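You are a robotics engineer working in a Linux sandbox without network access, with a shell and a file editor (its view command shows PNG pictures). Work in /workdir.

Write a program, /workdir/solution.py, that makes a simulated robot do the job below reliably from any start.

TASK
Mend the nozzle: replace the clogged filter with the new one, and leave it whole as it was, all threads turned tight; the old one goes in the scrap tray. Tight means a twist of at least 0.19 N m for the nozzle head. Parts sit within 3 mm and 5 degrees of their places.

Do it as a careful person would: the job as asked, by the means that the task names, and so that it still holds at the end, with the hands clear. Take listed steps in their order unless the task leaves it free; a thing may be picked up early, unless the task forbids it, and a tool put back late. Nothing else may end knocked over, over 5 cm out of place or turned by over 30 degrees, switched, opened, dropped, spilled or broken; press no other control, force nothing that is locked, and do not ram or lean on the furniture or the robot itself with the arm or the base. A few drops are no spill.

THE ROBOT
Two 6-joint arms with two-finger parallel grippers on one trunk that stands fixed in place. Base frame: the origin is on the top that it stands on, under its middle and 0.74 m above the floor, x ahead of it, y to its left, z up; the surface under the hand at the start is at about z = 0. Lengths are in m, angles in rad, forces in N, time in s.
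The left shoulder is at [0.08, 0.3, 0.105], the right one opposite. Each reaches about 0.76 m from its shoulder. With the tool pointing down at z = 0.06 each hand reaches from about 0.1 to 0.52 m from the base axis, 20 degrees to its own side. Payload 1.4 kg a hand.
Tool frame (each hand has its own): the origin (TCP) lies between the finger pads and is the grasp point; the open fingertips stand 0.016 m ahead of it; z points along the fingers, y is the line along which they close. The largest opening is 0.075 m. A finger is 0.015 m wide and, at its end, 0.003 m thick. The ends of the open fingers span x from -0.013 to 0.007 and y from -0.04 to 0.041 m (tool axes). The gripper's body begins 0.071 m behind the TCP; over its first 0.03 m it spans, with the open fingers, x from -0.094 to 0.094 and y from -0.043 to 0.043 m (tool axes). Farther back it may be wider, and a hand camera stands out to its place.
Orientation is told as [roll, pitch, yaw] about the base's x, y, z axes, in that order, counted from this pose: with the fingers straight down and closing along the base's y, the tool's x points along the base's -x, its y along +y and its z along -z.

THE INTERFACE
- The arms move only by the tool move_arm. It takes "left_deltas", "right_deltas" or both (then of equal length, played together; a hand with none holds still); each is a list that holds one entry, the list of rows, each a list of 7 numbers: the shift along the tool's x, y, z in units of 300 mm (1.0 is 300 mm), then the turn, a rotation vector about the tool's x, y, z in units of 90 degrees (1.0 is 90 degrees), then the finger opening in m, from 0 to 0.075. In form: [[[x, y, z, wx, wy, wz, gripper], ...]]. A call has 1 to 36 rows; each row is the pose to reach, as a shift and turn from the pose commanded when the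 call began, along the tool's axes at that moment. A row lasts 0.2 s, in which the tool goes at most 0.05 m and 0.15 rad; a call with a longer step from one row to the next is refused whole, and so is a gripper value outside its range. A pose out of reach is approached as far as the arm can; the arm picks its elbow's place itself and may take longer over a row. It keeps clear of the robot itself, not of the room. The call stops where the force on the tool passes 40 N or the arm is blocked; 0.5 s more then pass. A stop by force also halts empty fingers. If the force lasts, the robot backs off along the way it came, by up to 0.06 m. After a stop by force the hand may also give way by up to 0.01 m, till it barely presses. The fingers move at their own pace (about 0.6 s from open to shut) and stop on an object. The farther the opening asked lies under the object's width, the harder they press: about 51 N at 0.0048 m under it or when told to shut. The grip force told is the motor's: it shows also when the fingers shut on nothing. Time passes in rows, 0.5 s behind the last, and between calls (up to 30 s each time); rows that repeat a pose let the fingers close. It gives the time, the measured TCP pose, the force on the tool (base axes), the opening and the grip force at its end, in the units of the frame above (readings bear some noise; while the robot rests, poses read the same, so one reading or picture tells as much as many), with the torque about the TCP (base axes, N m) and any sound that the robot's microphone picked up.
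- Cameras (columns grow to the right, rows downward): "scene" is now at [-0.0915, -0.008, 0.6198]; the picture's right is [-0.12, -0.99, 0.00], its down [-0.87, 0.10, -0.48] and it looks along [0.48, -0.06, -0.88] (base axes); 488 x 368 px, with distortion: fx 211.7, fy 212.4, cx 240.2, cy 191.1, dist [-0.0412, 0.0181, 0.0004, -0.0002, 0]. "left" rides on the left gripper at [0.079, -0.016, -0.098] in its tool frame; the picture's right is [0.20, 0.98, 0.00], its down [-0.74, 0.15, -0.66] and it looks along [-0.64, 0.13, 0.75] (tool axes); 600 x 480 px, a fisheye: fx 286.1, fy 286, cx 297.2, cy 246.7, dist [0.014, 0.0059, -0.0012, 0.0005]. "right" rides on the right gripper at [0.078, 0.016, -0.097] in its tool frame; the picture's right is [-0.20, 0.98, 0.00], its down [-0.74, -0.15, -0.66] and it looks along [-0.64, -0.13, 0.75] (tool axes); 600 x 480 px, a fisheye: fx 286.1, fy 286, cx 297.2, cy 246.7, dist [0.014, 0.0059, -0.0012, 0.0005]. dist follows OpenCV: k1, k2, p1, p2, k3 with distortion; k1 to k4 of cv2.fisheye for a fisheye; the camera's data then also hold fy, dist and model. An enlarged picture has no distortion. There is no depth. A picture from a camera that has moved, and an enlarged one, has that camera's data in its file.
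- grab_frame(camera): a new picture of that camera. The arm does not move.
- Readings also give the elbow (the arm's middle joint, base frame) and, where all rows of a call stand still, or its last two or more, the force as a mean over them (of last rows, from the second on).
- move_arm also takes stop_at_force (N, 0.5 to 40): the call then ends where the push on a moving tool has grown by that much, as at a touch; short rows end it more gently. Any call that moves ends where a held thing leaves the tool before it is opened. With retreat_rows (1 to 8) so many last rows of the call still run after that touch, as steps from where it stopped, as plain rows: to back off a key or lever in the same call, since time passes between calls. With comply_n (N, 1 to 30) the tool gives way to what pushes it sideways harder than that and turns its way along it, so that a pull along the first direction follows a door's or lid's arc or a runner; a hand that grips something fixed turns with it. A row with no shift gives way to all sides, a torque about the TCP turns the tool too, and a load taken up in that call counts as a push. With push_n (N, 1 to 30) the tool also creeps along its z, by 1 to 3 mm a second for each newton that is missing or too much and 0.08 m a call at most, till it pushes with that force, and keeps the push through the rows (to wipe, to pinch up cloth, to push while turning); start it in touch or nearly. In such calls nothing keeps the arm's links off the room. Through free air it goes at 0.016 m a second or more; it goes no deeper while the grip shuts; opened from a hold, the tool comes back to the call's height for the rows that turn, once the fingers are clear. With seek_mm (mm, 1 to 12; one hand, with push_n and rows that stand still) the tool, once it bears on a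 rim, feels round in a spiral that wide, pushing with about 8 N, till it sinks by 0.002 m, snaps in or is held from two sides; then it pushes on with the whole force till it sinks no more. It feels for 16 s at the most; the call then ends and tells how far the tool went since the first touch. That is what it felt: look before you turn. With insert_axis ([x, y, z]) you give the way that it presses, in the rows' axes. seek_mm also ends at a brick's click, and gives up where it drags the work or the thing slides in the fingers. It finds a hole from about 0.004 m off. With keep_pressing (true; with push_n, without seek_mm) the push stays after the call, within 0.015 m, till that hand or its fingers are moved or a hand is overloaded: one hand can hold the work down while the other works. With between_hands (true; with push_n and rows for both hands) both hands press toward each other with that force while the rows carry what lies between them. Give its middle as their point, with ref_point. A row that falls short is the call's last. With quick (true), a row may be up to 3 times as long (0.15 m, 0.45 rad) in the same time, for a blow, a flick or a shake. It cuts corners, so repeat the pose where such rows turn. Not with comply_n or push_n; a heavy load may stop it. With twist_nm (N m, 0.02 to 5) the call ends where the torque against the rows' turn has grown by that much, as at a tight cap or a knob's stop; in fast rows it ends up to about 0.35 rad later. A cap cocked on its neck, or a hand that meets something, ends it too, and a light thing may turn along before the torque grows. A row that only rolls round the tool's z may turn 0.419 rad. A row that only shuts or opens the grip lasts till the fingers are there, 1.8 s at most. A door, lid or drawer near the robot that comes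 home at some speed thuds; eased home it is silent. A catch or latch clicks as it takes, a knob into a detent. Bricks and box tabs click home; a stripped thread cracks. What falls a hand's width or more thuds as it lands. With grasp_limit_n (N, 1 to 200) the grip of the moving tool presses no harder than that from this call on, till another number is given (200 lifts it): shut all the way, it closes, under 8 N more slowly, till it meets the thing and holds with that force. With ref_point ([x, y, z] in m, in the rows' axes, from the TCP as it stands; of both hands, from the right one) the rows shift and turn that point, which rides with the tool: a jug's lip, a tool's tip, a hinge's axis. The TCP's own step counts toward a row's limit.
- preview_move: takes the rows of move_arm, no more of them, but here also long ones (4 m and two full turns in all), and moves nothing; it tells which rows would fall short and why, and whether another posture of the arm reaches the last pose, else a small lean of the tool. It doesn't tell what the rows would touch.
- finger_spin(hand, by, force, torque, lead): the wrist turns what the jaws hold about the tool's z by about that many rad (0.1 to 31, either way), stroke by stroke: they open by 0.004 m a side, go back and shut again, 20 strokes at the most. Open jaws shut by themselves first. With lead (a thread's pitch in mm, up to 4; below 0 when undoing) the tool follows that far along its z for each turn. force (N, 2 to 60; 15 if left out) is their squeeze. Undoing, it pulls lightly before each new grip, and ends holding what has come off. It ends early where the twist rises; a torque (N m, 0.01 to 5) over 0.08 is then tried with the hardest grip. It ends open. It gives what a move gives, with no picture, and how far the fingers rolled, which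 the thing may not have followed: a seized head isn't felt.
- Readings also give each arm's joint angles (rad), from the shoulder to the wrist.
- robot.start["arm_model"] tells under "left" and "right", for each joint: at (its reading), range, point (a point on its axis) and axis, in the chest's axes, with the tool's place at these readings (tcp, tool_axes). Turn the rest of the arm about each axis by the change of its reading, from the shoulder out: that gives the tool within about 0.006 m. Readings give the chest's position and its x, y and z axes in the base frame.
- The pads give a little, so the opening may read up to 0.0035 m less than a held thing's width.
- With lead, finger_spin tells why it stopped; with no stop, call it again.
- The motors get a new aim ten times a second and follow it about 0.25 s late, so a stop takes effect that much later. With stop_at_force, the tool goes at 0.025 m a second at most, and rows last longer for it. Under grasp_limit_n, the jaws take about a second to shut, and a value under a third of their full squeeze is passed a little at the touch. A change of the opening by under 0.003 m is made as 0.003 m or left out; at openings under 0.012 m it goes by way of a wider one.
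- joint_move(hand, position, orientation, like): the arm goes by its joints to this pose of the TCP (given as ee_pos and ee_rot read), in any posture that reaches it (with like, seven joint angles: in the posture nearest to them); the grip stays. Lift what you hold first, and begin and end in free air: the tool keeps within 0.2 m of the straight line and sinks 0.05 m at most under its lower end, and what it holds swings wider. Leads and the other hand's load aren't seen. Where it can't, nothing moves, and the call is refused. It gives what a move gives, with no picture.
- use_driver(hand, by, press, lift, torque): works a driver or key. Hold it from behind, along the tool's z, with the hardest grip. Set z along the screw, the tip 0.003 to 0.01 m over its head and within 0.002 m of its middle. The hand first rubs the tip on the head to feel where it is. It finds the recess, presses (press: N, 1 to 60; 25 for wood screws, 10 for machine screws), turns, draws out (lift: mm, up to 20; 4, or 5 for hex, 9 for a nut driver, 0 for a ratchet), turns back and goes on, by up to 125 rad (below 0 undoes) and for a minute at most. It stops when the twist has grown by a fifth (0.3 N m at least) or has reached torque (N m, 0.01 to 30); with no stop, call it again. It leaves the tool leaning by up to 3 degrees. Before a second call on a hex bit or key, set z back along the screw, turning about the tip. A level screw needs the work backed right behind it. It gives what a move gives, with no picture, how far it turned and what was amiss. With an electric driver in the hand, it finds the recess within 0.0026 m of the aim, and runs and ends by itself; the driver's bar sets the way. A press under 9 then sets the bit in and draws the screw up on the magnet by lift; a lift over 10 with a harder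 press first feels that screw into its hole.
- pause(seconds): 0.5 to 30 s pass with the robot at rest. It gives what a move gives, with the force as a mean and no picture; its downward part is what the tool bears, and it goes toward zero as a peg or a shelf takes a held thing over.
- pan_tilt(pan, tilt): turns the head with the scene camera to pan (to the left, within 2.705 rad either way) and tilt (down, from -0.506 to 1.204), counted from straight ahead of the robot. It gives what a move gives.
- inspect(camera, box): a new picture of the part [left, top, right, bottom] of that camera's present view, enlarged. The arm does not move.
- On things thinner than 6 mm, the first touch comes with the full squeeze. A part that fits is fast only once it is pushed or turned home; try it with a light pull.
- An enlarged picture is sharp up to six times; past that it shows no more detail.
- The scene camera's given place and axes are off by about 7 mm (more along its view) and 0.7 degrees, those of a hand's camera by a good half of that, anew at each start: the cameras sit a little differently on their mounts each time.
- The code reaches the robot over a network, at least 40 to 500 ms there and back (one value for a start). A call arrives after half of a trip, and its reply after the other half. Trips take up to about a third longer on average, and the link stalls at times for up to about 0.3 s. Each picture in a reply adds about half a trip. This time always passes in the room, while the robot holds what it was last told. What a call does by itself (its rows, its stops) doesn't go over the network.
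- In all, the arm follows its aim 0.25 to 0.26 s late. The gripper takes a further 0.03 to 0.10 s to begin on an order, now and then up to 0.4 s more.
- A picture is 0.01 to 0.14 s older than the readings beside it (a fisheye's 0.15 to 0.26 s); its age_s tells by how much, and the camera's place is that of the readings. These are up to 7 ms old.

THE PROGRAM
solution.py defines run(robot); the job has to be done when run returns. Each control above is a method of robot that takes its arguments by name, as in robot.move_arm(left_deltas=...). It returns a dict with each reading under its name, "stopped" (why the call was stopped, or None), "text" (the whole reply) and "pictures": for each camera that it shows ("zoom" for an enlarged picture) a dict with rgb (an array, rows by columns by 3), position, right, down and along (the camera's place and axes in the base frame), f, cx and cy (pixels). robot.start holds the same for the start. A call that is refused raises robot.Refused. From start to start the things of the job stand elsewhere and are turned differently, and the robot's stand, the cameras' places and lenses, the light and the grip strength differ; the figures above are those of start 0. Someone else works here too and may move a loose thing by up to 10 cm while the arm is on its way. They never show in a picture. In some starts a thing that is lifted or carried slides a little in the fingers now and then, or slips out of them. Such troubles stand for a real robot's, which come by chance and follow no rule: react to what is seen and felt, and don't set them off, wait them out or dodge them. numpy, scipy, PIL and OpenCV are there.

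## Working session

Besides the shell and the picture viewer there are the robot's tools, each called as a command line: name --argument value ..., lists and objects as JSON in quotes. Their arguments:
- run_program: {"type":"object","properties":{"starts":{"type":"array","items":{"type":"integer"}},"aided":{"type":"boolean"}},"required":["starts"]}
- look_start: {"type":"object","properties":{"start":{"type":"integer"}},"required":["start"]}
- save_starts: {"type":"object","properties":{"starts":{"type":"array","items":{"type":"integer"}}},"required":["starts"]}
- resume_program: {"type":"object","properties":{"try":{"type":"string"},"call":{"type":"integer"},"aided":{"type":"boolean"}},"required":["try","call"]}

Start 0 reads:
t: 0.0
left_ee_pos: [0.3982, 0.2953, 0.1253]
left_ee_rot: [-0.007, 0.007, 0.004]
left_ft_force: [0.8, 0.3, 0.4]
left_wrist_torque: [-0.06, 0.02, -0.06]
left_grip_width: 0.0751
left_finger_force: 0.1
left_joint angles: [0.009, 0.442, 0.0, 1.285, 1.422, 1.564, 0.012]
left_elbow: [0.1931, 0.2988, 0.3442]
right_ee_pos: [0.3979, -0.2946, 0.1206]
right_ee_rot: [0.01, 0.023, -0.003]
right_ft_force: [-0.5, 0.3, 0.1]
right_wrist_torque: [0.02, 0.01, 0.02]
right_grip_width: 0.0751
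right_finger_force: 0.1
right_joint angles: [0.009, 0.454, 0.0, 1.286, 1.424, 1.559, 0.012]
right_elbow: [0.196, -0.2989, 0.342]
chest position: [0.0001, 0.0001, 0.105]
chest axes: [[1.0, 0.0, 0.0], [0.0, 1.0, 0.0], [0.0, 0.0, 1.0]]
head pan, tilt: [-0.115, 1.072]
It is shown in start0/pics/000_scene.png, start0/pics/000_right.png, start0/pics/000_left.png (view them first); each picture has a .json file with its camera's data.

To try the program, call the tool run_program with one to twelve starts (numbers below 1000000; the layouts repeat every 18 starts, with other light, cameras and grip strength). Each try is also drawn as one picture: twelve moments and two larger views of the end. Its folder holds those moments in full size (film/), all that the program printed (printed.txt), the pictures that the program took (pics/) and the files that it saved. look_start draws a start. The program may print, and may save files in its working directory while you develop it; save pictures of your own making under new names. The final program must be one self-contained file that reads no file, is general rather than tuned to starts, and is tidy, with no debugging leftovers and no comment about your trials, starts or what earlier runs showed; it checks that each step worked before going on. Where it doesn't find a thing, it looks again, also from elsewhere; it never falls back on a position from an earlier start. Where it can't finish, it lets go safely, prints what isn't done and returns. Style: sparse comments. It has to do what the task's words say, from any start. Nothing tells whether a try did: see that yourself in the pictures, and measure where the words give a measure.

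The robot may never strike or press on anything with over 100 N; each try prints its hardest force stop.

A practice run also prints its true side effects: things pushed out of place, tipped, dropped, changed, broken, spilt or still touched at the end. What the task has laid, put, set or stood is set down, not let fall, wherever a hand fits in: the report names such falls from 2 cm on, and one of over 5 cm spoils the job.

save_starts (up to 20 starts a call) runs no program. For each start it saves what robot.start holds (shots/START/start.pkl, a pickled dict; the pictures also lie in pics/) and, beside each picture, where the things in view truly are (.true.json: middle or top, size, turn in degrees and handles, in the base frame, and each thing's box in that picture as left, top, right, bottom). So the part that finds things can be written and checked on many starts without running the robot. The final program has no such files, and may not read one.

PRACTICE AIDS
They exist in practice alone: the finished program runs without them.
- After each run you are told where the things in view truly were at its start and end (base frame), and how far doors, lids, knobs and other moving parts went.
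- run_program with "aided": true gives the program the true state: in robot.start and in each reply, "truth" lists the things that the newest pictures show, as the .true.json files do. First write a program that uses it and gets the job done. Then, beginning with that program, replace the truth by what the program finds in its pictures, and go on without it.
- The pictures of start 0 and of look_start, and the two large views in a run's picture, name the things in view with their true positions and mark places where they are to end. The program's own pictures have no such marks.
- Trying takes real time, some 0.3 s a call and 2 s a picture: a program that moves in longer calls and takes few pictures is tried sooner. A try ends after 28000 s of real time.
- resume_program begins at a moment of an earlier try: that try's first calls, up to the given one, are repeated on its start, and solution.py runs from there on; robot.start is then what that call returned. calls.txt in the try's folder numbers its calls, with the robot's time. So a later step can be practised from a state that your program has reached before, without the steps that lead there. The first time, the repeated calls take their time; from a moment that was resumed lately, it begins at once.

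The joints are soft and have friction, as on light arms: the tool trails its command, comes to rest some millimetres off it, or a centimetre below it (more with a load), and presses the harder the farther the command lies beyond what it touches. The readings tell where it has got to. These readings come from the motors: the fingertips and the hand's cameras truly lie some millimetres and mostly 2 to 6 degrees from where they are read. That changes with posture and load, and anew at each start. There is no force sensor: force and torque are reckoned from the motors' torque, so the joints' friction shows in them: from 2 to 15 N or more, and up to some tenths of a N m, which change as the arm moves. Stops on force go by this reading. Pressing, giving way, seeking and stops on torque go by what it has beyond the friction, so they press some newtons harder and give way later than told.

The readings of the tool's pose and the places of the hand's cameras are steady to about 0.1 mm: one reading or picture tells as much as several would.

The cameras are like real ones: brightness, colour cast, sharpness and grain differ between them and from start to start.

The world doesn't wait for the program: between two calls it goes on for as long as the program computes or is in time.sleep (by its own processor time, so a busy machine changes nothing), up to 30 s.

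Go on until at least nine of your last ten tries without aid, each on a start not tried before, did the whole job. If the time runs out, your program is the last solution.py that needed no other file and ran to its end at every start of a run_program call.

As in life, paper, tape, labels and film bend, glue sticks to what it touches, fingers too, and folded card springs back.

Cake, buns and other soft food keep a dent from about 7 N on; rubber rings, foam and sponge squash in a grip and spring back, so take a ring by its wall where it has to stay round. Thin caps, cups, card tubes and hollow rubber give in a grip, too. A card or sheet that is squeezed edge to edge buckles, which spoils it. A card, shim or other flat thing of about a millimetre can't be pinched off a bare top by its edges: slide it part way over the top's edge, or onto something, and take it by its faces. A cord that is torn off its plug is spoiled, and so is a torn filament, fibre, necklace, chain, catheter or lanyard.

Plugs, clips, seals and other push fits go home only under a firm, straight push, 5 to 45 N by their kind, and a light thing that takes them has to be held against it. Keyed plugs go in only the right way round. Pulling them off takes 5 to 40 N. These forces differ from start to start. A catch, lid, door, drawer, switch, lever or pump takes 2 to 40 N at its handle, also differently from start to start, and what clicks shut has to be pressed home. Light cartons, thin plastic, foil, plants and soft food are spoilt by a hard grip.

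```bash
cd /workdir; ls -laR . | head -50; cat start0/pics/*.json; nproc; free -g; python3 -V
```

```text
.:
total 16
drwxr-xr-x  4 agent agent 4096 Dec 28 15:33 .
drwxr-xr-x 22 root  root  4096 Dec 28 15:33 ..
drwxr-xr-x  2 agent agent 4096 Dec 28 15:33 pics
drwxr-xr-x  3 agent agent 4096 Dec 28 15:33 start0

./pics:
total 8
drwxr-xr-x 2 agent agent 4096 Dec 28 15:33 .
drwxr-xr-x 4 agent agent 4096 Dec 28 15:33 ..

./start0:
total 12
drwxr-xr-x 3 agent agent 4096 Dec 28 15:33 .
drwxr-xr-x 4 agent agent 4096 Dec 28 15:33 ..
drwxr-xr-x 2 agent agent 4096 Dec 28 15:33 pics

./start0/pics:
total 924
drwxr-xr-x 2 agent agent   4096 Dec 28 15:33 .
drwxr-xr-x 3 agent agent   4096 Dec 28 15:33 ..
-rw-r--r-- 1 agent agent    272 Jan  1  1970 000_left.json
-rw-r--r-- 1 agent agent 327235 Jan  1  1970 000_left.png
-rw-r--r-- 1 agent agent    274 Jan  1  1970 000_right.json
-rw-r--r-- 1 agent agent 350561 Jan  1  1970 000_right.png
-rw-r--r-- 1 agent agent    277 Jan  1  1970 000_scene.json
-rw-r--r-- 1 agent agent 241665 Jan  1  1970 000_scene.png
{"position": [0.3202, 0.2799, 0.2251], "right": [-0.2088, 0.9779, -0.0069], "down": [0.742, 0.163, 0.6504], "along": [0.6371, 0.1307, -0.7596], "f": 286.1, "cx": 297.2, "cy": 246.7, "fy": 286.0, "dist": [0.014, 0.0059, -0.0012, 0.0005], "model": "fisheye", "age_s": 0.209}{"position": [0.3224, -0.2792, 0.2194], "right": [0.2047, 0.9788, 0.0048], "down": [0.7533, -0.1606, 0.6378], "along": [0.6251, -0.127, -0.7701], "f": 286.1, "cx": 297.2, "cy": 246.7, "fy": 286.0, "dist": [0.014, 0.0059, -0.0012, 0.0005], "model": "fisheye", "age_s": 0.242}{"position": [-0.0915, -0.008, 0.6198], "right": [-0.1153, -0.9933, 0.0], "down": [-0.872, 0.1012, -0.4789], "along": [0.4757, -0.0552, -0.8779], "f": 211.7, "cx": 240.2, "cy": 191.1, "fy": 212.4, "dist":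 [-0.0412, 0.0181, 0.0004, -0.0002, 0], "model": "radial", "age_s": 0.03}2
               total        used        free      shared  buff/cache   available
Mem:               3           0           3           0           0           3
Swap:              0           0           0
Python 3.13.15
```

View /workdir/start0/pics/000_scene.png

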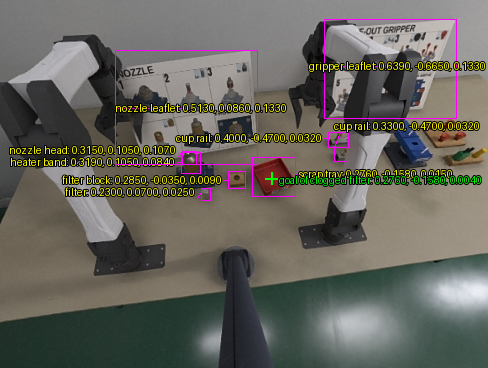

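View /workdir/start0/pics/000_right.png

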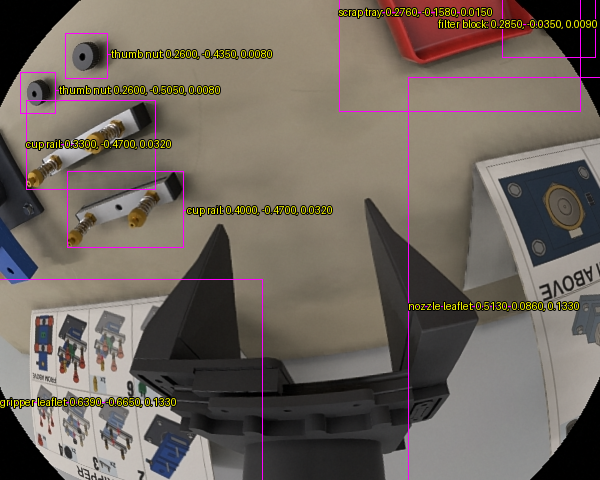

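View /workdir/start0/pics/000_left.png

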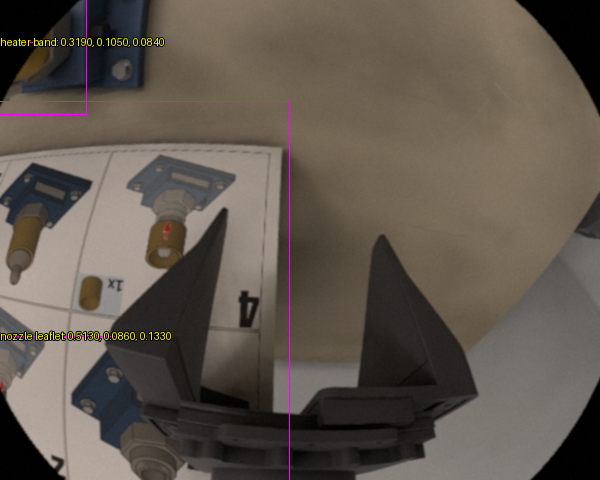

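save_starts --starts '[0,1,2,3,4,5,6,7,8,9,10,11,12,13,14,15,16,17]'

```text
shots/0: start.pkl, pics/000_scene.true.json, pics/000_right.true.json, pics/000_left.true.json
shots/1: start.pkl, pics/000_scene.true.json, pics/000_right.true.json, pics/000_left.true.json
shots/2: start.pkl, pics/000_scene.true.json, pics/000_right.true.json, pics/000_left.true.json
shots/3: start.pkl, pics/000_scene.true.json, pics/000_right.true.json, pics/000_left.true.json
shots/4: start.pkl, pics/000_scene.true.json, pics/000_right.true.json, pics/000_left.true.json
shots/5: start.pkl, pics/000_scene.true.json, pics/000_right.true.json, pics/000_left.true.json
shots/6: start.pkl, pics/000_scene.true.json, pics/000_right.true.json, pics/000_left.true.json
shots/7: start.pkl, pics/000_scene.true.json, pics/000_right.true.json, pics/000_left.true.json
shots/8: start.pkl, pics/000_scene.true.json, pics/000_right.true.json, pics/000_left.true.json
shots/9: start.pkl, pics/000_scene.true.json, pics/000_right.true.json, pics/000_left.true.json
shots/10: start.pkl, pics/000_scene.true.json, pics/000_right.true.json, pics/000_left.true.json
shots/11: start.pkl, pics/000_scene.true.json, pics/000_right.true.json, pics/000_left.true.json
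shots/12: start.pkl, pics/000_scene.true.json, pics/000_right.true.json, pics/000_left.true.json
shots/13: start.pkl, pics/000_scene.true.json, pics/000_right.true.json, pics/000_left.true.json
shots/14: start.pkl, pics/000_scene.true.json, pics/000_right.true.json, pics/000_left.true.json
shots/15: start.pkl, pics/000_scene.true.json, pics/000_right.true.json, pics/000_left.true.json
shots/16: start.pkl, pics/000_scene.true.json, pics/000_right.true.json, pics/000_left.true.json
shots/17: start.pkl, pics/000_scene.true.json, pics/000_right.true.json, pics/000_left.true.json
```

look_start --start 1

```text
t: 0.0
left_ee_pos: [0.3973, 0.2947, 0.1258]
left_ee_rot: [-0.012, 0.011, 0.003]
left_ft_force: [0.2, 0.3, -0.3]
left_wrist_torque: [0.0, -0.02, 0.0]
left_grip_width: 0.075
left_finger_force: 0.0
left_joint angles: [0.009, 0.44, 0.0, 1.285, 1.428, 1.559, 0.012]
left_elbow: [0.1922, 0.2989, 0.3442]
right_ee_pos: [0.3945, -0.2942, 0.1268]
right_ee_rot: [0.014, 0.033, -0.004]
right_ft_force: [0.7, -0.2, 0.2]
right_wrist_torque: [-0.02, 0.0, 0.03]
right_grip_width: 0.075
right_finger_force: 0.0
right_joint angles: [0.009, 0.45, 0.0, 1.269, 1.454, 1.557, 0.012]
right_elbow: [0.195, -0.2989, 0.3429]
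chest position: [0.0, 0.0, 0.1051]
chest axes: [[1.0, 0.0, 0.0], [0.0, 1.0, 0.0], [0.0, 0.0, 1.0]]
head pan, tilt: [0.129, 0.969]
pictures: runs/002_start1/pics/000_scene.png, runs/002_start1/pics/000_right.png, runs/002_start1/pics/000_left.png
```

```bash
cd /workdir; ls shots/0 shots/0/pics; for f in shots/0/pics/*.true.json; do echo $f; cat $f; echo; done; python3 -c "
import pickle
d=pickle.load(open('shots/0/start.pkl','rb'))
for k,v in d.items():
    if k!='pictures': print(k, v)
for k,v in d['pictures'].items(): print(k,{a:(b if a!='rgb' else b.shape) for a,b in v.items()})
"
```

```text
shots/0:
pics
start.pkl

shots/0/pics:
000_left.json
000_left.png
000_left.true.json
000_right.json
000_right.png
000_right.true.json
000_scene.json
000_scene.png
000_scene.true.json
shots/0/pics/000_left.true.json
{"time_s": 0.0, "things": [{"name": "filter", "centre": [0.23, 0.07, 0.025], "size": [0.02, 0.02, 0.05], "yaw": 25.0, "tilt": 0, "foot_top_z": [0.0, 0.05]}, {"name": "heater band", "centre": [0.319, 0.105, 0.084], "size": [0.049, 0.056, 0.044], "yaw": -90.0, "tilt": 0, "foot_top_z": [0.062, 0.106], "box": [-19, -28, 86, 114]}, {"name": "nozzle head", "centre": [0.315, 0.105, 0.107], "size": [0.04, 0.04, 0.066], "yaw": -90.0, "tilt": 0, "foot_top_z": [0.074, 0.14]}, {"name": "scrap tray", "top": [0.276, -0.158, 0.004], "size": [0.104, 0.104], "yaw": -76.0}, {"name": "cup rail", "centre": [0.4, -0.47, 0.032], "size": [0.13, 0.02, 0.063], "yaw": -90.0, "tilt": 0, "foot_top_z": [0.0, 0.063]}, {"name": "scrap tray", "centre": [0.276, -0.158, 0.015], "size": [0.11, 0.11, 0.03], "yaw": -76.0, "tilt": 0, "foot_top_z": [0.0, 0.03]}, {"name": "cup rail", "centre": [0.33, -0.47, 0.032], "size": [0.13, 0.02, 0.063], "yaw": -90.0, "tilt": 0, "foot_top_z": [0.0, 0.063]}, {"name":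 "thumb nut", "centre": [0.26, -0.435, 0.008], "size": [0.024, 0.024, 0.015], "yaw": -90.0, "tilt": 0, "foot_top_z": [0.0, 0.015]}, {"name": "nozzle leaflet", "centre": [0.513, 0.086, 0.133], "size": [0.42, 0.193, 0.265], "yaw": -85.0, "tilt": 0, "foot_top_z": [0.0, 0.265], "box": [-29, 101, 289, 577]}, {"name": "thumb nut", "centre": [0.26, -0.505, 0.008], "size": [0.024, 0.024, 0.015], "yaw": -90.0, "tilt": 0, "foot_top_z": [0.0, 0.015]}, {"name": "filter block", "centre": [0.285, -0.035, 0.009], "size": [0.05, 0.05, 0.018], "yaw": -90.0, "tilt": 0, "foot_top_z": [0.0, 0.018]}, {"name": "gripper leaflet", "centre": [0.639, -0.665, 0.133], "size": [0.42, 0.193, 0.265], "yaw": -90.0, "tilt": 0, "foot_top_z": [0.0, 0.265]}]}
shots/0/pics/000_right.true.json
{"time_s": 0.0, "things": [{"name": "filter", "centre": [0.23, 0.07, 0.025], "size": [0.02, 0.02, 0.05], "yaw": 25.0, "tilt": 0, "foot_top_z": [0.0, 0.05]}, {"name": "heater band", "centre": [0.319, 0.105, 0.084], "size": [0.049, 0.056, 0.044], "yaw": -90.0, "tilt": 0, "foot_top_z": [0.062, 0.106]}, {"name": "nozzle head", "centre": [0.315, 0.105, 0.107], "size": [0.04, 0.04, 0.066], "yaw": -90.0, "tilt": 0, "foot_top_z": [0.074, 0.14]}, {"name": "scrap tray", "top": [0.276, -0.158, 0.004], "size": [0.104, 0.104], "yaw": -76.0}, {"name": "cup rail", "centre": [0.4, -0.47, 0.032], "size": [0.13, 0.02, 0.063], "yaw": -90.0, "tilt": 0, "foot_top_z": [0.0, 0.063], "box": [67, 171, 183, 247]}, {"name": "scrap tray", "centre": [0.276, -0.158, 0.015], "size": [0.11, 0.11, 0.03], "yaw": -76.0, "tilt": 0, "foot_top_z": [0.0, 0.03], "box": [339, -85, 580, 111]}, {"name": "cup rail", "centre": [0.33, -0.47, 0.032], "size": [0.13, 0.02, 0.063], "yaw": -90.0, "tilt": 0, "foot_top_z": [0.0, 0.063], "box": [26, 100, 155, 189]}, {"name":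 "thumb nut", "centre": [0.26, -0.435, 0.008], "size": [0.024, 0.024, 0.015], "yaw": -90.0, "tilt": 0, "foot_top_z": [0.0, 0.015], "box": [65, 33, 107, 78]}, {"name": "nozzle leaflet", "centre": [0.513, 0.086, 0.133], "size": [0.42, 0.193, 0.265], "yaw": -85.0, "tilt": 0, "foot_top_z": [0.0, 0.265], "box": [408, 77, 618, 541]}, {"name": "thumb nut", "centre": [0.26, -0.505, 0.008], "size": [0.024, 0.024, 0.015], "yaw": -90.0, "tilt": 0, "foot_top_z": [0.0, 0.015], "box": [20, 72, 55, 113]}, {"name": "filter block", "centre": [0.285, -0.035, 0.009], "size": [0.05, 0.05, 0.018], "yaw": -90.0, "tilt": 0, "foot_top_z": [0.0, 0.018], "box": [502, -45, 595, 57]}, {"name": "gripper leaflet", "centre": [0.639, -0.665, 0.133], "size": [0.42, 0.193, 0.265], "yaw": -90.0, "tilt": 0, "foot_top_z": [0.0, 0.265], "box": [-4, 279, 262, 525]}]}
shots/0/pics/000_scene.true.json
{"time_s": 0.0, "things": [{"name": "filter", "centre": [0.23, 0.07, 0.025], "size": [0.02, 0.02, 0.05], "yaw": 25.0, "tilt": 0, "foot_top_z": [0.0, 0.05], "box": [201, 188, 210, 200]}, {"name": "heater band", "centre": [0.319, 0.105, 0.084], "size": [0.049, 0.056, 0.044], "yaw": -90.0, "tilt": 0, "foot_top_z": [0.062, 0.106], "box": [181, 152, 200, 173]}, {"name": "nozzle head", "centre": [0.315, 0.105, 0.107], "size": [0.04, 0.04, 0.066], "yaw": -90.0, "tilt": 0, "foot_top_z": [0.074, 0.14], "box": [182, 151, 196, 164]}, {"name": "scrap tray", "top": [0.276, -0.158, 0.004], "size": [0.104, 0.104], "yaw": -76.0}, {"name": "cup rail", "centre": [0.4, -0.47, 0.032], "size": [0.13, 0.02, 0.063], "yaw": -90.0, "tilt": 0, "foot_top_z": [0.0, 0.063], "box": [328, 132, 348, 147]}, {"name": "scrap tray", "centre": [0.276, -0.158, 0.015], "size": [0.11, 0.11, 0.03], "yaw": -76.0, "tilt": 0, "foot_top_z": [0.0, 0.03], "box":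 [252, 157, 295, 196]}, {"name": "cup rail", "centre": [0.33, -0.47, 0.032], "size": [0.13, 0.02, 0.063], "yaw": -90.0, "tilt": 0, "foot_top_z": [0.0, 0.063], "box": [334, 147, 347, 161]}, {"name": "thumb nut", "centre": [0.26, -0.435, 0.008], "size": [0.024, 0.024, 0.015], "yaw": -90.0, "tilt": 0, "foot_top_z": [0.0, 0.015]}, {"name": "nozzle leaflet", "centre": [0.513, 0.086, 0.133], "size": [0.42, 0.193, 0.265], "yaw": -85.0, "tilt": 0, "foot_top_z": [0.0, 0.265], "box": [115, 50, 257, 164]}, {"name": "thumb nut", "centre": [0.26, -0.505, 0.008], "size": [0.024, 0.024, 0.015], "yaw": -90.0, "tilt": 0, "foot_top_z": [0.0, 0.015]}, {"name": "filter block", "centre": [0.285, -0.035, 0.009], "size": [0.05, 0.05, 0.018], "yaw": -90.0, "tilt": 0, "foot_top_z": [0.0, 0.018], "box": [228, 171, 245, 188]}, {"name": "gripper leaflet", "centre": [0.639, -0.665, 0.133], "size": [0.42, 0.193, 0.265], "yaw": -90.0, "tilt": 0, "foot_top_z": [0.0, 0.265], "box": [324, 19, 456, 118]}]}
stopped None
text t: 0.0
left_ee_pos: [0.3982, 0.2953, 0.1253]
left_ee_rot: [-0.007, 0.007, 0.004]
left_ft_force: [0.8, 0.3, 0.4]
left_wrist_torque: [-0.06, 0.02, -0.06]
left_grip_width: 0.0751
left_finger_force: 0.1
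left_joint angles: [0.009, 0.442, 0.0, 1.285, 1.422, 1.564, 0.012]
left_elbow: [0.1931, 0.2988, 0.3442]
right_ee_pos: [0.3979, -0.2946, 0.1206]
right_ee_rot: [0.01, 0.023, -0.003]
right_ft_force: [-0.5, 0.3, 0.1]
right_wrist_torque: [0.02, 0.01, 0.02]
right_grip_width: 0.0751
right_finger_force: 0.1
right_joint angles: [0.009, 0.454, 0.0, 1.286, 1.424, 1.559, 0.012]
right_elbow: [0.196, -0.2989, 0.342]
chest position: [0.0001, 0.0001, 0.105]
chest axes: [[1.0, 0.0, 0.0], [0.0, 1.0, 0.0], [0.0, 0.0, 1.0]]
head pan, tilt: [-0.115, 1.072]
t 0.0
left_ee_pos [0.3982, 0.2953, 0.1253]
left_ee_rot [-0.007, 0.007, 0.004]
left_ft_force [0.8, 0.3, 0.4]
left_wrist_torque [-0.06, 0.02, -0.06]
left_grip_width 0.0751
left_finger_force 0.1
left_joint angles [0.009, 0.442, 0.0, 1.285, 1.422, 1.564, 0.012]
left_elbow [0.1931, 0.2988, 0.3442]
right_ee_pos [0.3979, -0.2946, 0.1206]
right_ee_rot [0.01, 0.023, -0.003]
right_ft_force [-0.5, 0.3, 0.1]
right_wrist_torque [0.02, 0.01, 0.02]
right_grip_width 0.0751
right_finger_force 0.1
right_joint angles [0.009, 0.454, 0.0, 1.286, 1.424, 1.559, 0.012]
right_elbow [0.196, -0.2989, 0.342]
chest position [0.0001, 0.0001, 0.105]
chest axes [[1.0, 0.0, 0.0], [0.0, 1.0, 0.0], [0.0, 0.0, 1.0]]
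head pan, tilt [-0.115, 1.072]
arm_model {'left': {'at': [0.00838, 0.4407, 0.0, 1.28456, 1.42297, 1.56347, 0.01274], 'range': [[-2.58309, 3.01942], [-1.53589, 2.05949], [0.0, 0.0], [0.03491, 3.05433], [-1.53589, 1.53589], [0.03491, 3.10669], [-2.05949, 2.05949]], 'point': [[0.06, 0.3, -0.0409], [0.08, 0.2998, 0.0], [0.08, 0.2998, 0.0], [0.1926, 0.2989, 0.2388], [0.4439, 0.2968, 0.2604], [0.4829, 0.2965, 0.1861], [0.4432, 0.2965, 0.1511]], 'axis': [[0.0, 0.0, -1.0], [0.0083, 1.0, 0.0], [0.0, 0.0, 0.0], [0.0083, 1.0, 0.0], [0.0083, 1.0, 0.0], [0.9999, -0.0083, -0.0067], [0.0067, 0.0073, 1.0]], 'slides': [False, False, False, False, False, False, False], 'tcp': [0.3983, 0.2954, 0.0204], 'tool_axes': [[-1.0, -0.0043, 0.0068], [-0.0044, 1.0, -0.0073], [-0.0067, -0.0073, -1.0]]}, 'right': {'at': [0.0089, 0.45448, 0.0, 1.28683, 1.42349, 1.55945, 0.01222], 'range': [[-2.58309, 3.01942], [-1.53589, 2.05949], [0.0, 0.0], [0.03491, 3.05433], [-1.53589, 1.53589], [0.03491, 3.10669], [-2.05949, 2.05949]], 'point': [[0.06, -0.3, -0.0409], [0.08, -0.2998, 0.0], [0.08, -0.2998, 0.0], [0.1959, -0.2988, 0.2372], [0.4475, -0.2965, 0.2548], [0.4853, -0.2962, 0.1799], [0.445, -0.2962, 0.1455]], 'axis': [[0.0, 0.0, 1.0], [-0.0088, 1.0, 0.0], [0.0, 0.0, 0.0], [-0.0088, 1.0, 0.0], [-0.0088, 1.0, 0.0], [-0.9997, -0.0088, 0.0232], [-0.0233, 0.0112, -0.9997]], 'slides': [False, False, False, False, False, False, False], 'tcp': [0.3979, -0.2946, 0.0156], 'tool_axes': [[-0.9997, 0.0033, 0.0233], [0.0036, 0.9999, 0.0111], [-0.0233, 0.0112, -0.9997]]}}
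scene {'position': array([-0.0915, -0.008 ,  0.6198]), 'right': array([-0.1153, -0.9933,  0.    ]), 'down': array([-0.872 ,  0.1012, -0.4789]), 'along': array([ 0.4757, -0.0552, -0.8779]), 'f': 211.7, 'cx': 240.2, 'cy': 191.1, 'fy': 212.4, 'dist': array([-0.0412,  0.0181,  0.0004, -0.0002,  0.    ]), 'model': 'radial', 'age_s': 0.03, 'rgb': (368, 488, 3)}
right {'position': array([ 0.3224, -0.2792,  0.2194]), 'right': array([0.2047, 0.9788, 0.0048]), 'down': array([ 0.7533, -0.1606,  0.6378]), 'along': array([ 0.6251, -0.127 , -0.7701]), 'f': 286.1, 'cx': 297.2, 'cy': 246.7, 'fy': 286.0, 'dist': array([ 0.014 ,  0.0059, -0.0012,  0.0005]), 'model': 'fisheye', 'age_s': 0.242, 'rgb': (480, 600, 3)}
left {'position': array([0.3202, 0.2799, 0.2251]), 'right': array([-0.2088,  0.9779, -0.0069]), 'down': array([0.742 , 0.163 , 0.6504]), 'along': array([ 0.6371,  0.1307, -0.7596]), 'f': 286.1, 'cx': 297.2, 'cy': 246.7, 'fy': 286.0, 'dist': array([ 0.014 ,  0.0059, -0.0012,  0.0005]), 'model': 'fisheye', 'age_s': 0.209, 'rgb': (480, 600, 3)}
```

View /workdir/runs/002_start1/pics/000_scene.png

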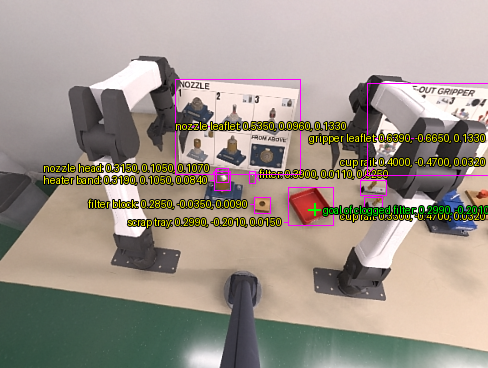

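```bash
cd /workdir; python3 -c "
import json,pickle
for s in range(18):
    d=json.load(open(f'shots/{s}/pics/000_scene.true.json'))
    st=pickle.load(open(f'shots/{s}/start.pkl','rb'))
    print(s, st['head pan, tilt'], st['pictures']['scene']['position'], st['chest position'], st['pictures']['scene']['f'], st['pictures']['scene']['rgb'].shape,st['pictures']['left']['f'])
    for t in sorted(d['things'],key=lambda t:t['name']):
        if 'centre' in t: print('    ',t['name'],t['centre'],t['size'],t['yaw'],t['tilt'])
"
cat > /tmp/mont.py <<'E'
import cv2,numpy as np
ims=[cv2.imread(f'/workdir/shots/{s}/pics/000_scene.png') for s in range(18)]
ims=[cv2.resize(i,(488,368)) for i in ims]
cv2.imwrite('/workdir/m1.png',np.vstack([np.hstack(ims[i*3:i*3+3]) for i in range(3)]))
cv2.imwrite('/workdir/m2.png',np.vstack([np.hstack(ims[9+i*3:9+i*3+3]) for i in range(3)]))
E
python3 /tmp/mont.py
```

```text
0 [-0.115, 1.072] [-0.0915 -0.008   0.6198] [0.0001, 0.0001, 0.105] 211.7 (368, 488, 3) 286.1
     cup rail [0.4, -0.47, 0.032] [0.13, 0.02, 0.063] -90.0 0
     cup rail [0.33, -0.47, 0.032] [0.13, 0.02, 0.063] -90.0 0
     filter [0.23, 0.07, 0.025] [0.02, 0.02, 0.05] 25.0 0
     filter block [0.285, -0.035, 0.009] [0.05, 0.05, 0.018] -90.0 0
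     gripper leaflet [0.639, -0.665, 0.133] [0.42, 0.193, 0.265] -90.0 0
     heater band [0.319, 0.105, 0.084] [0.049, 0.056, 0.044] -90.0 0
     nozzle head [0.315, 0.105, 0.107] [0.04, 0.04, 0.066] -90.0 0
     nozzle leaflet [0.513, 0.086, 0.133] [0.42, 0.193, 0.265] -85.0 0
     scrap tray [0.276, -0.158, 0.015] [0.11, 0.11, 0.03] -76.0 0
     thumb nut [0.26, -0.435, 0.008] [0.024, 0.024, 0.015] -90.0 0
     thumb nut [0.26, -0.505, 0.008] [0.024, 0.024, 0.015] -90.0 0
1 [0.129, 0.969] [-0.0844  0.0098  0.6273] [0.0, 0.0, 0.1051] 206.9 (368, 488, 3) 286.1
     cup rail [0.4, -0.47, 0.032] [0.13, 0.02, 0.063] -90.0 0
     cup rail [0.33, -0.47, 0.032] [0.13, 0.02, 0.063] -90.0 0
     filter [0.39, 0.011, 0.025] [0.02, 0.02, 0.05] -95.0 0
     filter block [0.285, -0.035, 0.009] [0.05, 0.05, 0.018] -90.0 0
     gripper leaflet [0.639, -0.665, 0.133] [0.42, 0.193, 0.265] -90.0 0
     heater band [0.319, 0.105, 0.084] [0.049, 0.056, 0.044] -90.0 0
     nozzle head [0.315, 0.105, 0.107] [0.04, 0.04, 0.066] -90.0 0
     nozzle leaflet [0.535, 0.096, 0.133] [0.42, 0.193, 0.265] -91.0 0
     scrap tray [0.299, -0.201, 0.015] [0.11, 0.11, 0.03] -62.0 0
     thumb nut [0.26, -0.435, 0.008] [0.024, 0.024, 0.015] -90.0 0
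     thumb nut [0.26, -0.505, 0.008] [0.024, 0.024, 0.015] -90.0 0
2 [-0.187, 1.072] [-0.0922 -0.0128  0.6199] [-0.0, 0.0, 0.1049] 249.5 (368, 488, 3) 286.1
     cup rail [0.35, -0.47, 0.032] [0.13, 0.02, 0.063] -90.0 0
     cup rail [0.28, -0.47, 0.032] [0.13, 0.02, 0.063] -90.0 0
     filter [0.313, 0.03, 0.025] [0.02, 0.02, 0.05] 152.0 0
     filter block [0.235, -0.035, 0.009] [0.05, 0.05, 0.018] -90.0 0
     gripper leaflet [0.589, -0.665, 0.133] [0.42, 0.193, 0.265] -90.0 0
     heater band [0.269, 0.105, 0.084] [0.049, 0.056, 0.044] -90.0 0
     nozzle head [0.265, 0.105, 0.107] [0.04, 0.04, 0.066] -90.0 0
     nozzle leaflet [0.54, 0.028, 0.133] [0.42, 0.193, 0.265] -103.0 0
     scrap tray [0.302, -0.198, 0.015] [0.11, 0.11, 0.03] -68.0 0
     thumb nut [0.21, -0.435, 0.008] [0.024, 0.024, 0.015] -90.0 0
     thumb nut [0.21, -0.505, 0.008] [0.024, 0.024, 0.015] -90.0 0
3 [-0.25, 1.152] [-0.0992 -0.0154  0.6145] [-0.0, -0.0001, 0.1052] 258.1 (368, 488, 3) 286.1
     cup rail [0.35, -0.47, 0.032] [0.13, 0.02, 0.063] -90.0 0
     cup rail [0.28, -0.47, 0.032] [0.13, 0.02, 0.063] -90.0 0
     filter [0.335, 0.014, 0.025] [0.02, 0.02, 0.05] 101.0 0
     filter block [0.235, -0.035, 0.009] [0.05, 0.05, 0.018] -90.0 0
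     gripper leaflet [0.589, -0.665, 0.133] [0.42, 0.193, 0.265] -90.0 0
     heater band [0.269, 0.105, 0.084] [0.049, 0.056, 0.044] -90.0 0
     nozzle head [0.265, 0.105, 0.107] [0.04, 0.04, 0.066] -90.0 0
     nozzle leaflet [0.531, 0.15, 0.133] [0.42, 0.193, 0.265] -100.0 0
     scrap tray [0.174, -0.17, 0.015] [0.11, 0.11, 0.03] -113.0 0
     thumb nut [0.21, -0.435, 0.008] [0.024, 0.024, 0.015] -90.0 0
     thumb nut [0.21, -0.505, 0.008] [0.024, 0.024, 0.015] -90.0 0
4 [-0.052, 1.038] [-0.0887 -0.0037  0.622 ] [0.0, -0.0, 0.1049] 220.2 (368, 488, 3) 286.1
     cup rail [0.35, -0.52, 0.032] [0.13, 0.02, 0.063] -90.0 0
     cup rail [0.28, -0.52, 0.032] [0.13, 0.02, 0.063] -90.0 0
     filter [0.142, -0.123, 0.025] [0.02, 0.02, 0.05] -127.0 0
     filter block [0.235, -0.085, 0.009] [0.05, 0.05, 0.018] -90.0 0
     heater band [0.269, 0.055, 0.084] [0.049, 0.056, 0.044] -90.0 0
     nozzle head [0.265, 0.055, 0.107] [0.04, 0.04, 0.066] -90.0 0
     nozzle leaflet [0.471, 0.115, 0.133] [0.42, 0.193, 0.265] -88.0 0
     scrap tray [0.335, -0.209, 0.015] [0.11, 0.11, 0.03] -88.0 0
     thumb nut [0.21, -0.485, 0.008] [0.024, 0.024, 0.015] -90.0 0
     thumb nut [0.21, -0.555, 0.008] [0.024, 0.024, 0.015] -90.0 0
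5 [-0.005, 1.056] [-9.000e-02 -4.000e-04  6.209e-01] [0.0001, 0.0001, 0.1051] 259.0 (368, 488, 3) 286.1
     cup rail [0.35, -0.42, 0.032] [0.13, 0.02, 0.063] -90.0 0
     cup rail [0.28, -0.42, 0.032] [0.13, 0.02, 0.063] -90.0 0
     filter [0.165, 0.043, 0.025] [0.02, 0.02, 0.05] -56.0 0
     filter block [0.235, 0.015, 0.009] [0.05, 0.05, 0.018] -90.0 0
     gripper leaflet [0.589, -0.615, 0.133] [0.42, 0.193, 0.265] -90.0 0
     heater band [0.269, 0.155, 0.084] [0.049, 0.056, 0.044] -90.0 0
     nozzle head [0.265, 0.155, 0.107] [0.04, 0.04, 0.066] -90.0 0
     nozzle leaflet [0.502, 0.09, 0.133] [0.42, 0.193, 0.265] -84.0 0
     scrap tray [0.213, -0.12, 0.015] [0.11, 0.11, 0.03] -119.0 0
     thumb nut [0.21, -0.385, 0.008] [0.024, 0.024, 0.015] -90.0 0
     thumb nut [0.21, -0.455, 0.008] [0.024, 0.024, 0.015] -90.0 0
6 [0.192, 1.065] [-0.0918  0.0132  0.6202] [0.0, -0.0, 0.1052] 262.3 (368, 488, 3) 286.1
     cup rail [0.35, -0.37, 0.032] [0.13, 0.02, 0.063] -90.0 0
     cup rail [0.28, -0.37, 0.032] [0.13, 0.02, 0.063] -90.0 0
     filter [0.285, 0.307, 0.025] [0.02, 0.02, 0.05] -101.0 0
     filter block [0.235, 0.065, 0.009] [0.05, 0.05, 0.018] -90.0 0
     gripper leaflet [0.589, -0.565, 0.133] [0.42, 0.193, 0.265] -90.0 0
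     heater band [0.269, 0.205, 0.084] [0.049, 0.056, 0.044] -90.0 0
     nozzle head [0.265, 0.205, 0.107] [0.04, 0.04, 0.066] -90.0 0
     nozzle leaflet [0.496, 0.324, 0.133] [0.42, 0.193, 0.265] -88.0 0
     scrap tray [0.18, -0.047, 0.015] [0.11, 0.11, 0.03] -108.0 0
     thumb nut [0.21, -0.335, 0.008] [0.024, 0.024, 0.015] -90.0 0
     thumb nut [0.21, -0.405, 0.008] [0.024, 0.024, 0.015] -90.0 0
7 [-0.168, 0.878] [-0.0793 -0.0136  0.6344] [-0.0, 0.0001, 0.105] 212.2 (368, 488, 3) 286.1
     cup rail [0.3, -0.57, 0.032] [0.13, 0.02, 0.063] -90.0 0
     cup rail [0.23, -0.57, 0.032] [0.13, 0.02, 0.063] -90.0 0
     filter [0.291, -0.094, 0.025] [0.02, 0.02, 0.05] -38.0 0
     filter block [0.185, -0.135, 0.009] [0.05, 0.05, 0.018] -90.0 0
     heater band [0.219, 0.005, 0.084] [0.049, 0.056, 0.044] -90.0 0
     nozzle head [0.215, 0.005, 0.107] [0.04, 0.04, 0.066] -90.0 0
     nozzle leaflet [0.522, -0.089, 0.133] [0.42, 0.193, 0.265] -97.0 0
     scrap tray [0.313, -0.271, 0.015] [0.11, 0.11, 0.03] -95.0 0
     thumb nut [0.16, -0.535, 0.008] [0.024, 0.024, 0.015] -90.0 0
     thumb nut [0.16, -0.605, 0.008] [0.024, 0.024, 0.015] -90.0 0
8 [0.264, 0.986] [-0.0876  0.0195  0.6258] [0.0, -0.0, 0.1051] 226.2 (368, 488, 3) 286.1
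     cup rail [0.4, -0.37, 0.032] [0.13, 0.02, 0.063] -90.0 0
     cup rail [0.33, -0.37, 0.032] [0.13, 0.02, 0.063] -90.0 0
     filter [0.385, 0.08, 0.025] [0.02, 0.02, 0.05] 63.0 0
     filter block [0.285, 0.065, 0.009] [0.05, 0.05, 0.018] -90.0 0
     gripper leaflet [0.639, -0.565, 0.133] [0.42, 0.193, 0.265] -90.0 0
     heater band [0.319, 0.205, 0.084] [0.049, 0.056, 0.044] -90.0 0
     nozzle head [0.315, 0.205, 0.107] [0.04, 0.04, 0.066] -90.0 0
     nozzle leaflet [0.579, 0.317, 0.133] [0.42, 0.193, 0.265] -75.0 0
     scrap tray [0.368, -0.088, 0.015] [0.11, 0.11, 0.03] -102.0 0
     thumb nut [0.26, -0.335, 0.008] [0.024, 0.024, 0.015] -90.0 0
     thumb nut [0.26, -0.405, 0.008] [0.024, 0.024, 0.015] -90.0 0
9 [-0.126, 1.005] [-0.0868 -0.0093  0.6245] [-0.0, 0.0001, 0.105] 235.6 (368, 488, 3) 286.1
     cup rail [0.4, -0.47, 0.032] [0.13, 0.02, 0.063] -90.0 0
     cup rail [0.33, -0.47, 0.032] [0.13, 0.02, 0.063] -90.0 0
     filter [0.33, -0.039, 0.025] [0.02, 0.02, 0.05] 96.0 0
     filter block [0.285, -0.035, 0.009] [0.05, 0.05, 0.018] -90.0 0
     gripper leaflet [0.639, -0.665, 0.133] [0.42, 0.193, 0.265] -90.0 0
     heater band [0.319, 0.105, 0.084] [0.049, 0.056, 0.044] -90.0 0
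     nozzle head [0.315, 0.105, 0.107] [0.04, 0.04, 0.066] -90.0 0
     nozzle leaflet [0.587, 0.077, 0.133] [0.42, 0.193, 0.265] -100.0 0
     scrap tray [0.304, -0.201, 0.015] [0.11, 0.11, 0.03] -55.0 0
     thumb nut [0.26, -0.435, 0.008] [0.024, 0.024, 0.015] -90.0 0
     thumb nut [0.26, -0.505, 0.008] [0.024, 0.024, 0.015] -90.0 0
10 [0.187, 0.983] [-0.0839  0.0144  0.6231] [-0.0001, -0.0001, 0.105] 257.7 (368, 488, 3) 286.1
     cup rail [0.35, -0.37, 0.032] [0.13, 0.02, 0.063] -90.0 0
     cup rail [0.28, -0.37, 0.032] [0.13, 0.02, 0.063] -90.0 0
     filter [0.312, 0.099, 0.025] [0.02, 0.02, 0.05] 119.0 0
     filter block [0.235, 0.065, 0.009] [0.05, 0.05, 0.018] -90.0 0
     gripper leaflet [0.589, -0.565, 0.133] [0.42, 0.193, 0.265] -90.0 0
     heater band [0.269, 0.205, 0.084] [0.049, 0.056, 0.044] -90.0 0
     nozzle head [0.265, 0.205, 0.107] [0.04, 0.04, 0.066] -90.0 0
     nozzle leaflet [0.556, 0.137, 0.133] [0.42, 0.193, 0.265] -90.0 0
     scrap tray [0.369, -0.009, 0.015] [0.11, 0.11, 0.03] -99.0 0
     thumb nut [0.21, -0.335, 0.008] [0.024, 0.024, 0.015] -90.0 0
     thumb nut [0.21, -0.405, 0.008] [0.024, 0.024, 0.015] -90.0 0
11 [-0.103, 0.918] [-0.081  -0.0082  0.6312] [0.0001, -0.0, 0.105] 257.3 (368, 488, 3) 286.1
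     cup rail [0.4, -0.42, 0.032] [0.13, 0.02, 0.063] -90.0 0
     cup rail [0.33, -0.42, 0.032] [0.13, 0.02, 0.063] -90.0 0
     filter [0.471, 0.146, 0.025] [0.02, 0.02, 0.05] -70.0 0
     filter block [0.285, 0.015, 0.009] [0.05, 0.05, 0.018] -90.0 0
     gripper leaflet [0.639, -0.615, 0.133] [0.42, 0.193, 0.265] -90.0 0
     heater band [0.319, 0.155, 0.084] [0.049, 0.056, 0.044] -90.0 0
     nozzle head [0.315, 0.155, 0.107] [0.04, 0.04, 0.066] -90.0 0
     nozzle leaflet [0.612, 0.062, 0.133] [0.42, 0.193, 0.265] -92.0 0
     scrap tray [0.381, -0.146, 0.015] [0.11, 0.11, 0.03] -64.0 0
     thumb nut [0.26, -0.385, 0.008] [0.024, 0.024, 0.015] -90.0 0
     thumb nut [0.26, -0.455, 0.008] [0.024, 0.024, 0.015] -90.0 0
12 [-0.002, 0.981] [-8.460e-02 -1.000e-04  6.263e-01] [0.0, -0.0, 0.105] 201.0 (368, 488, 3) 286.1
     cup rail [0.4, -0.47, 0.032] [0.13, 0.02, 0.063] -90.0 0
     cup rail [0.33, -0.47, 0.032] [0.13, 0.02, 0.063] -90.0 0
     filter [0.398, -0.043, 0.025] [0.02, 0.02, 0.05] 153.0 0
     filter block [0.285, -0.035, 0.009] [0.05, 0.05, 0.018] -90.0 0
     gripper leaflet [0.639, -0.665, 0.133] [0.42, 0.193, 0.265] -90.0 0
     heater band [0.319, 0.105, 0.084] [0.049, 0.056, 0.044] -90.0 0
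     nozzle head [0.315, 0.105, 0.107] [0.04, 0.04, 0.066] -90.0 0
     nozzle leaflet [0.614, -0.012, 0.133] [0.42, 0.193, 0.265] -89.0 0
     scrap tray [0.402, -0.153, 0.015] [0.11, 0.11, 0.03] -66.0 0
     thumb nut [0.26, -0.435, 0.008] [0.024, 0.024, 0.015] -90.0 0
     thumb nut [0.26, -0.505, 0.008] [0.024, 0.024, 0.015] -90.0 0
13 [-0.394, 1.141] [-0.1013 -0.0245  0.6151] [-0.0, -0.0001, 0.1049] 207.4 (368, 488, 3) 286.1
     cup rail [0.4, -0.47, 0.032] [0.13, 0.02, 0.063] -90.0 0
     cup rail [0.33, -0.47, 0.032] [0.13, 0.02, 0.063] -90.0 0
     filter [0.403, 0.03, 0.025] [0.02, 0.02, 0.05] -163.0 0
     filter block [0.285, -0.035, 0.009] [0.05, 0.05, 0.018] -90.0 0
     gripper leaflet [0.639, -0.665, 0.133] [0.42, 0.193, 0.265] -90.0 0
     heater band [0.319, 0.105, 0.084] [0.049, 0.056, 0.044] -90.0 0
     nozzle head [0.315, 0.105, 0.107] [0.04, 0.04, 0.066] -90.0 0
     nozzle leaflet [0.589, 0.181, 0.133] [0.42, 0.193, 0.265] -81.0 0
     scrap tray [0.257, -0.193, 0.015] [0.11, 0.11, 0.03] -113.0 0
     thumb nut [0.26, -0.435, 0.008] [0.024, 0.024, 0.015] -90.0 0
     thumb nut [0.26, -0.505, 0.008] [0.024, 0.024, 0.015] -90.0 0
14 [0.054, 1.054] [-0.0899  0.0038  0.6209] [0.0, 0.0, 0.1053] 202.6 (368, 488, 3) 286.1
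     cup rail [0.4, -0.47, 0.032] [0.13, 0.02, 0.063] -90.0 0
     cup rail [0.33, -0.47, 0.032] [0.13, 0.02, 0.063] -90.0 0
     filter [0.231, -0.092, 0.025] [0.02, 0.02, 0.05] -16.0 0
     filter block [0.285, -0.035, 0.009] [0.05, 0.05, 0.018] -90.0 0
     gripper leaflet [0.639, -0.665, 0.133] [0.42, 0.193, 0.265] -90.0 0
     heater band [0.319, 0.105, 0.084] [0.049, 0.056, 0.044] -90.0 0
     nozzle head [0.315, 0.105, 0.107] [0.04, 0.04, 0.066] -90.0 0
     nozzle leaflet [0.602, 0.078, 0.133] [0.42, 0.193, 0.265] -93.0 0
     scrap tray [0.395, -0.11, 0.015] [0.11, 0.11, 0.03] -81.0 0
     thumb nut [0.26, -0.435, 0.008] [0.024, 0.024, 0.015] -90.0 0
     thumb nut [0.26, -0.505, 0.008] [0.024, 0.024, 0.015] -90.0 0
15 [0.037, 0.714] [-0.0696  0.0033  0.6486] [0.0001, -0.0001, 0.1051] 194.9 (368, 488, 3) 286.1
     cup rail [0.4, -0.37, 0.032] [0.13, 0.02, 0.063] -90.0 0
     cup rail [0.33, -0.37, 0.032] [0.13, 0.02, 0.063] -90.0 0
     filter [0.291, 0.103, 0.025] [0.02, 0.02, 0.05] 100.0 0
     filter block [0.285, 0.065, 0.009] [0.05, 0.05, 0.018] -90.0 0
     gripper leaflet [0.639, -0.565, 0.133] [0.42, 0.193, 0.265] -90.0 0
     heater band [0.319, 0.205, 0.084] [0.049, 0.056, 0.044] -90.0 0
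     nozzle head [0.315, 0.205, 0.107] [0.04, 0.04, 0.066] -90.0 0
     nozzle leaflet [0.623, 0.101, 0.133] [0.42, 0.193, 0.265] -88.0 0
     scrap tray [0.411, 0.036, 0.015] [0.11, 0.11, 0.03] -153.0 0
     thumb nut [0.26, -0.335, 0.008] [0.024, 0.024, 0.015] -90.0 0
     thumb nut [0.26, -0.405, 0.008] [0.024, 0.024, 0.015] -90.0 0
16 [-0.072, 1.093] [-0.0928 -0.0049  0.6183] [-0.0, -0.0001, 0.1048] 244.6 (368, 488, 3) 286.1
     cup rail [0.35, -0.52, 0.032] [0.13, 0.02, 0.063] -90.0 0
     cup rail [0.28, -0.52, 0.032] [0.13, 0.02, 0.063] -90.0 0
     filter [0.09, -0.022, 0.025] [0.02, 0.02, 0.05] 158.0 0
     filter block [0.235, -0.085, 0.009] [0.05, 0.05, 0.018] -90.0 0
     heater band [0.269, 0.055, 0.084] [0.049, 0.056, 0.044] -90.0 0
     nozzle head [0.265, 0.055, 0.107] [0.04, 0.04, 0.066] -90.0 0
     nozzle leaflet [0.52, 0.153, 0.133] [0.42, 0.193, 0.265] -80.0 0
     scrap tray [0.211, -0.19, 0.015] [0.11, 0.11, 0.03] -95.0 0
     thumb nut [0.21, -0.485, 0.008] [0.024, 0.024, 0.015] -90.0 0
     thumb nut [0.21, -0.555, 0.008] [0.024, 0.024, 0.015] -90.0 0
17 [-0.138, 0.969] [-0.0844 -0.0104  0.6274] [-0.0, 0.0, 0.105] 232.7 (368, 488, 3) 286.1
     cup rail [0.4, -0.47, 0.032] [0.13, 0.02, 0.063] -90.0 0
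     cup rail [0.33, -0.47, 0.032] [0.13, 0.02, 0.063] -90.0 0
     filter [0.378, 0.153, 0.025] [0.02, 0.02, 0.05] -134.0 0
     filter block [0.285, -0.035, 0.009] [0.05, 0.05, 0.018] -90.0 0
     gripper leaflet [0.639, -0.665, 0.133] [0.42, 0.193, 0.265] -90.0 0
     heater band [0.319, 0.105, 0.084] [0.049, 0.056, 0.044] -90.0 0
     nozzle head [0.315, 0.105, 0.107] [0.04, 0.04, 0.066] -90.0 0
     nozzle leaflet [0.598, 0.213, 0.133] [0.42, 0.193, 0.265] -84.0 0
     scrap tray [0.391, -0.096, 0.015] [0.11, 0.11, 0.03] 11.0 0
     thumb nut [0.26, -0.435, 0.008] [0.024, 0.024, 0.015] -90.0 0
     thumb nut [0.26, -0.505, 0.008] [0.024, 0.024, 0.015] -90.0 0
```

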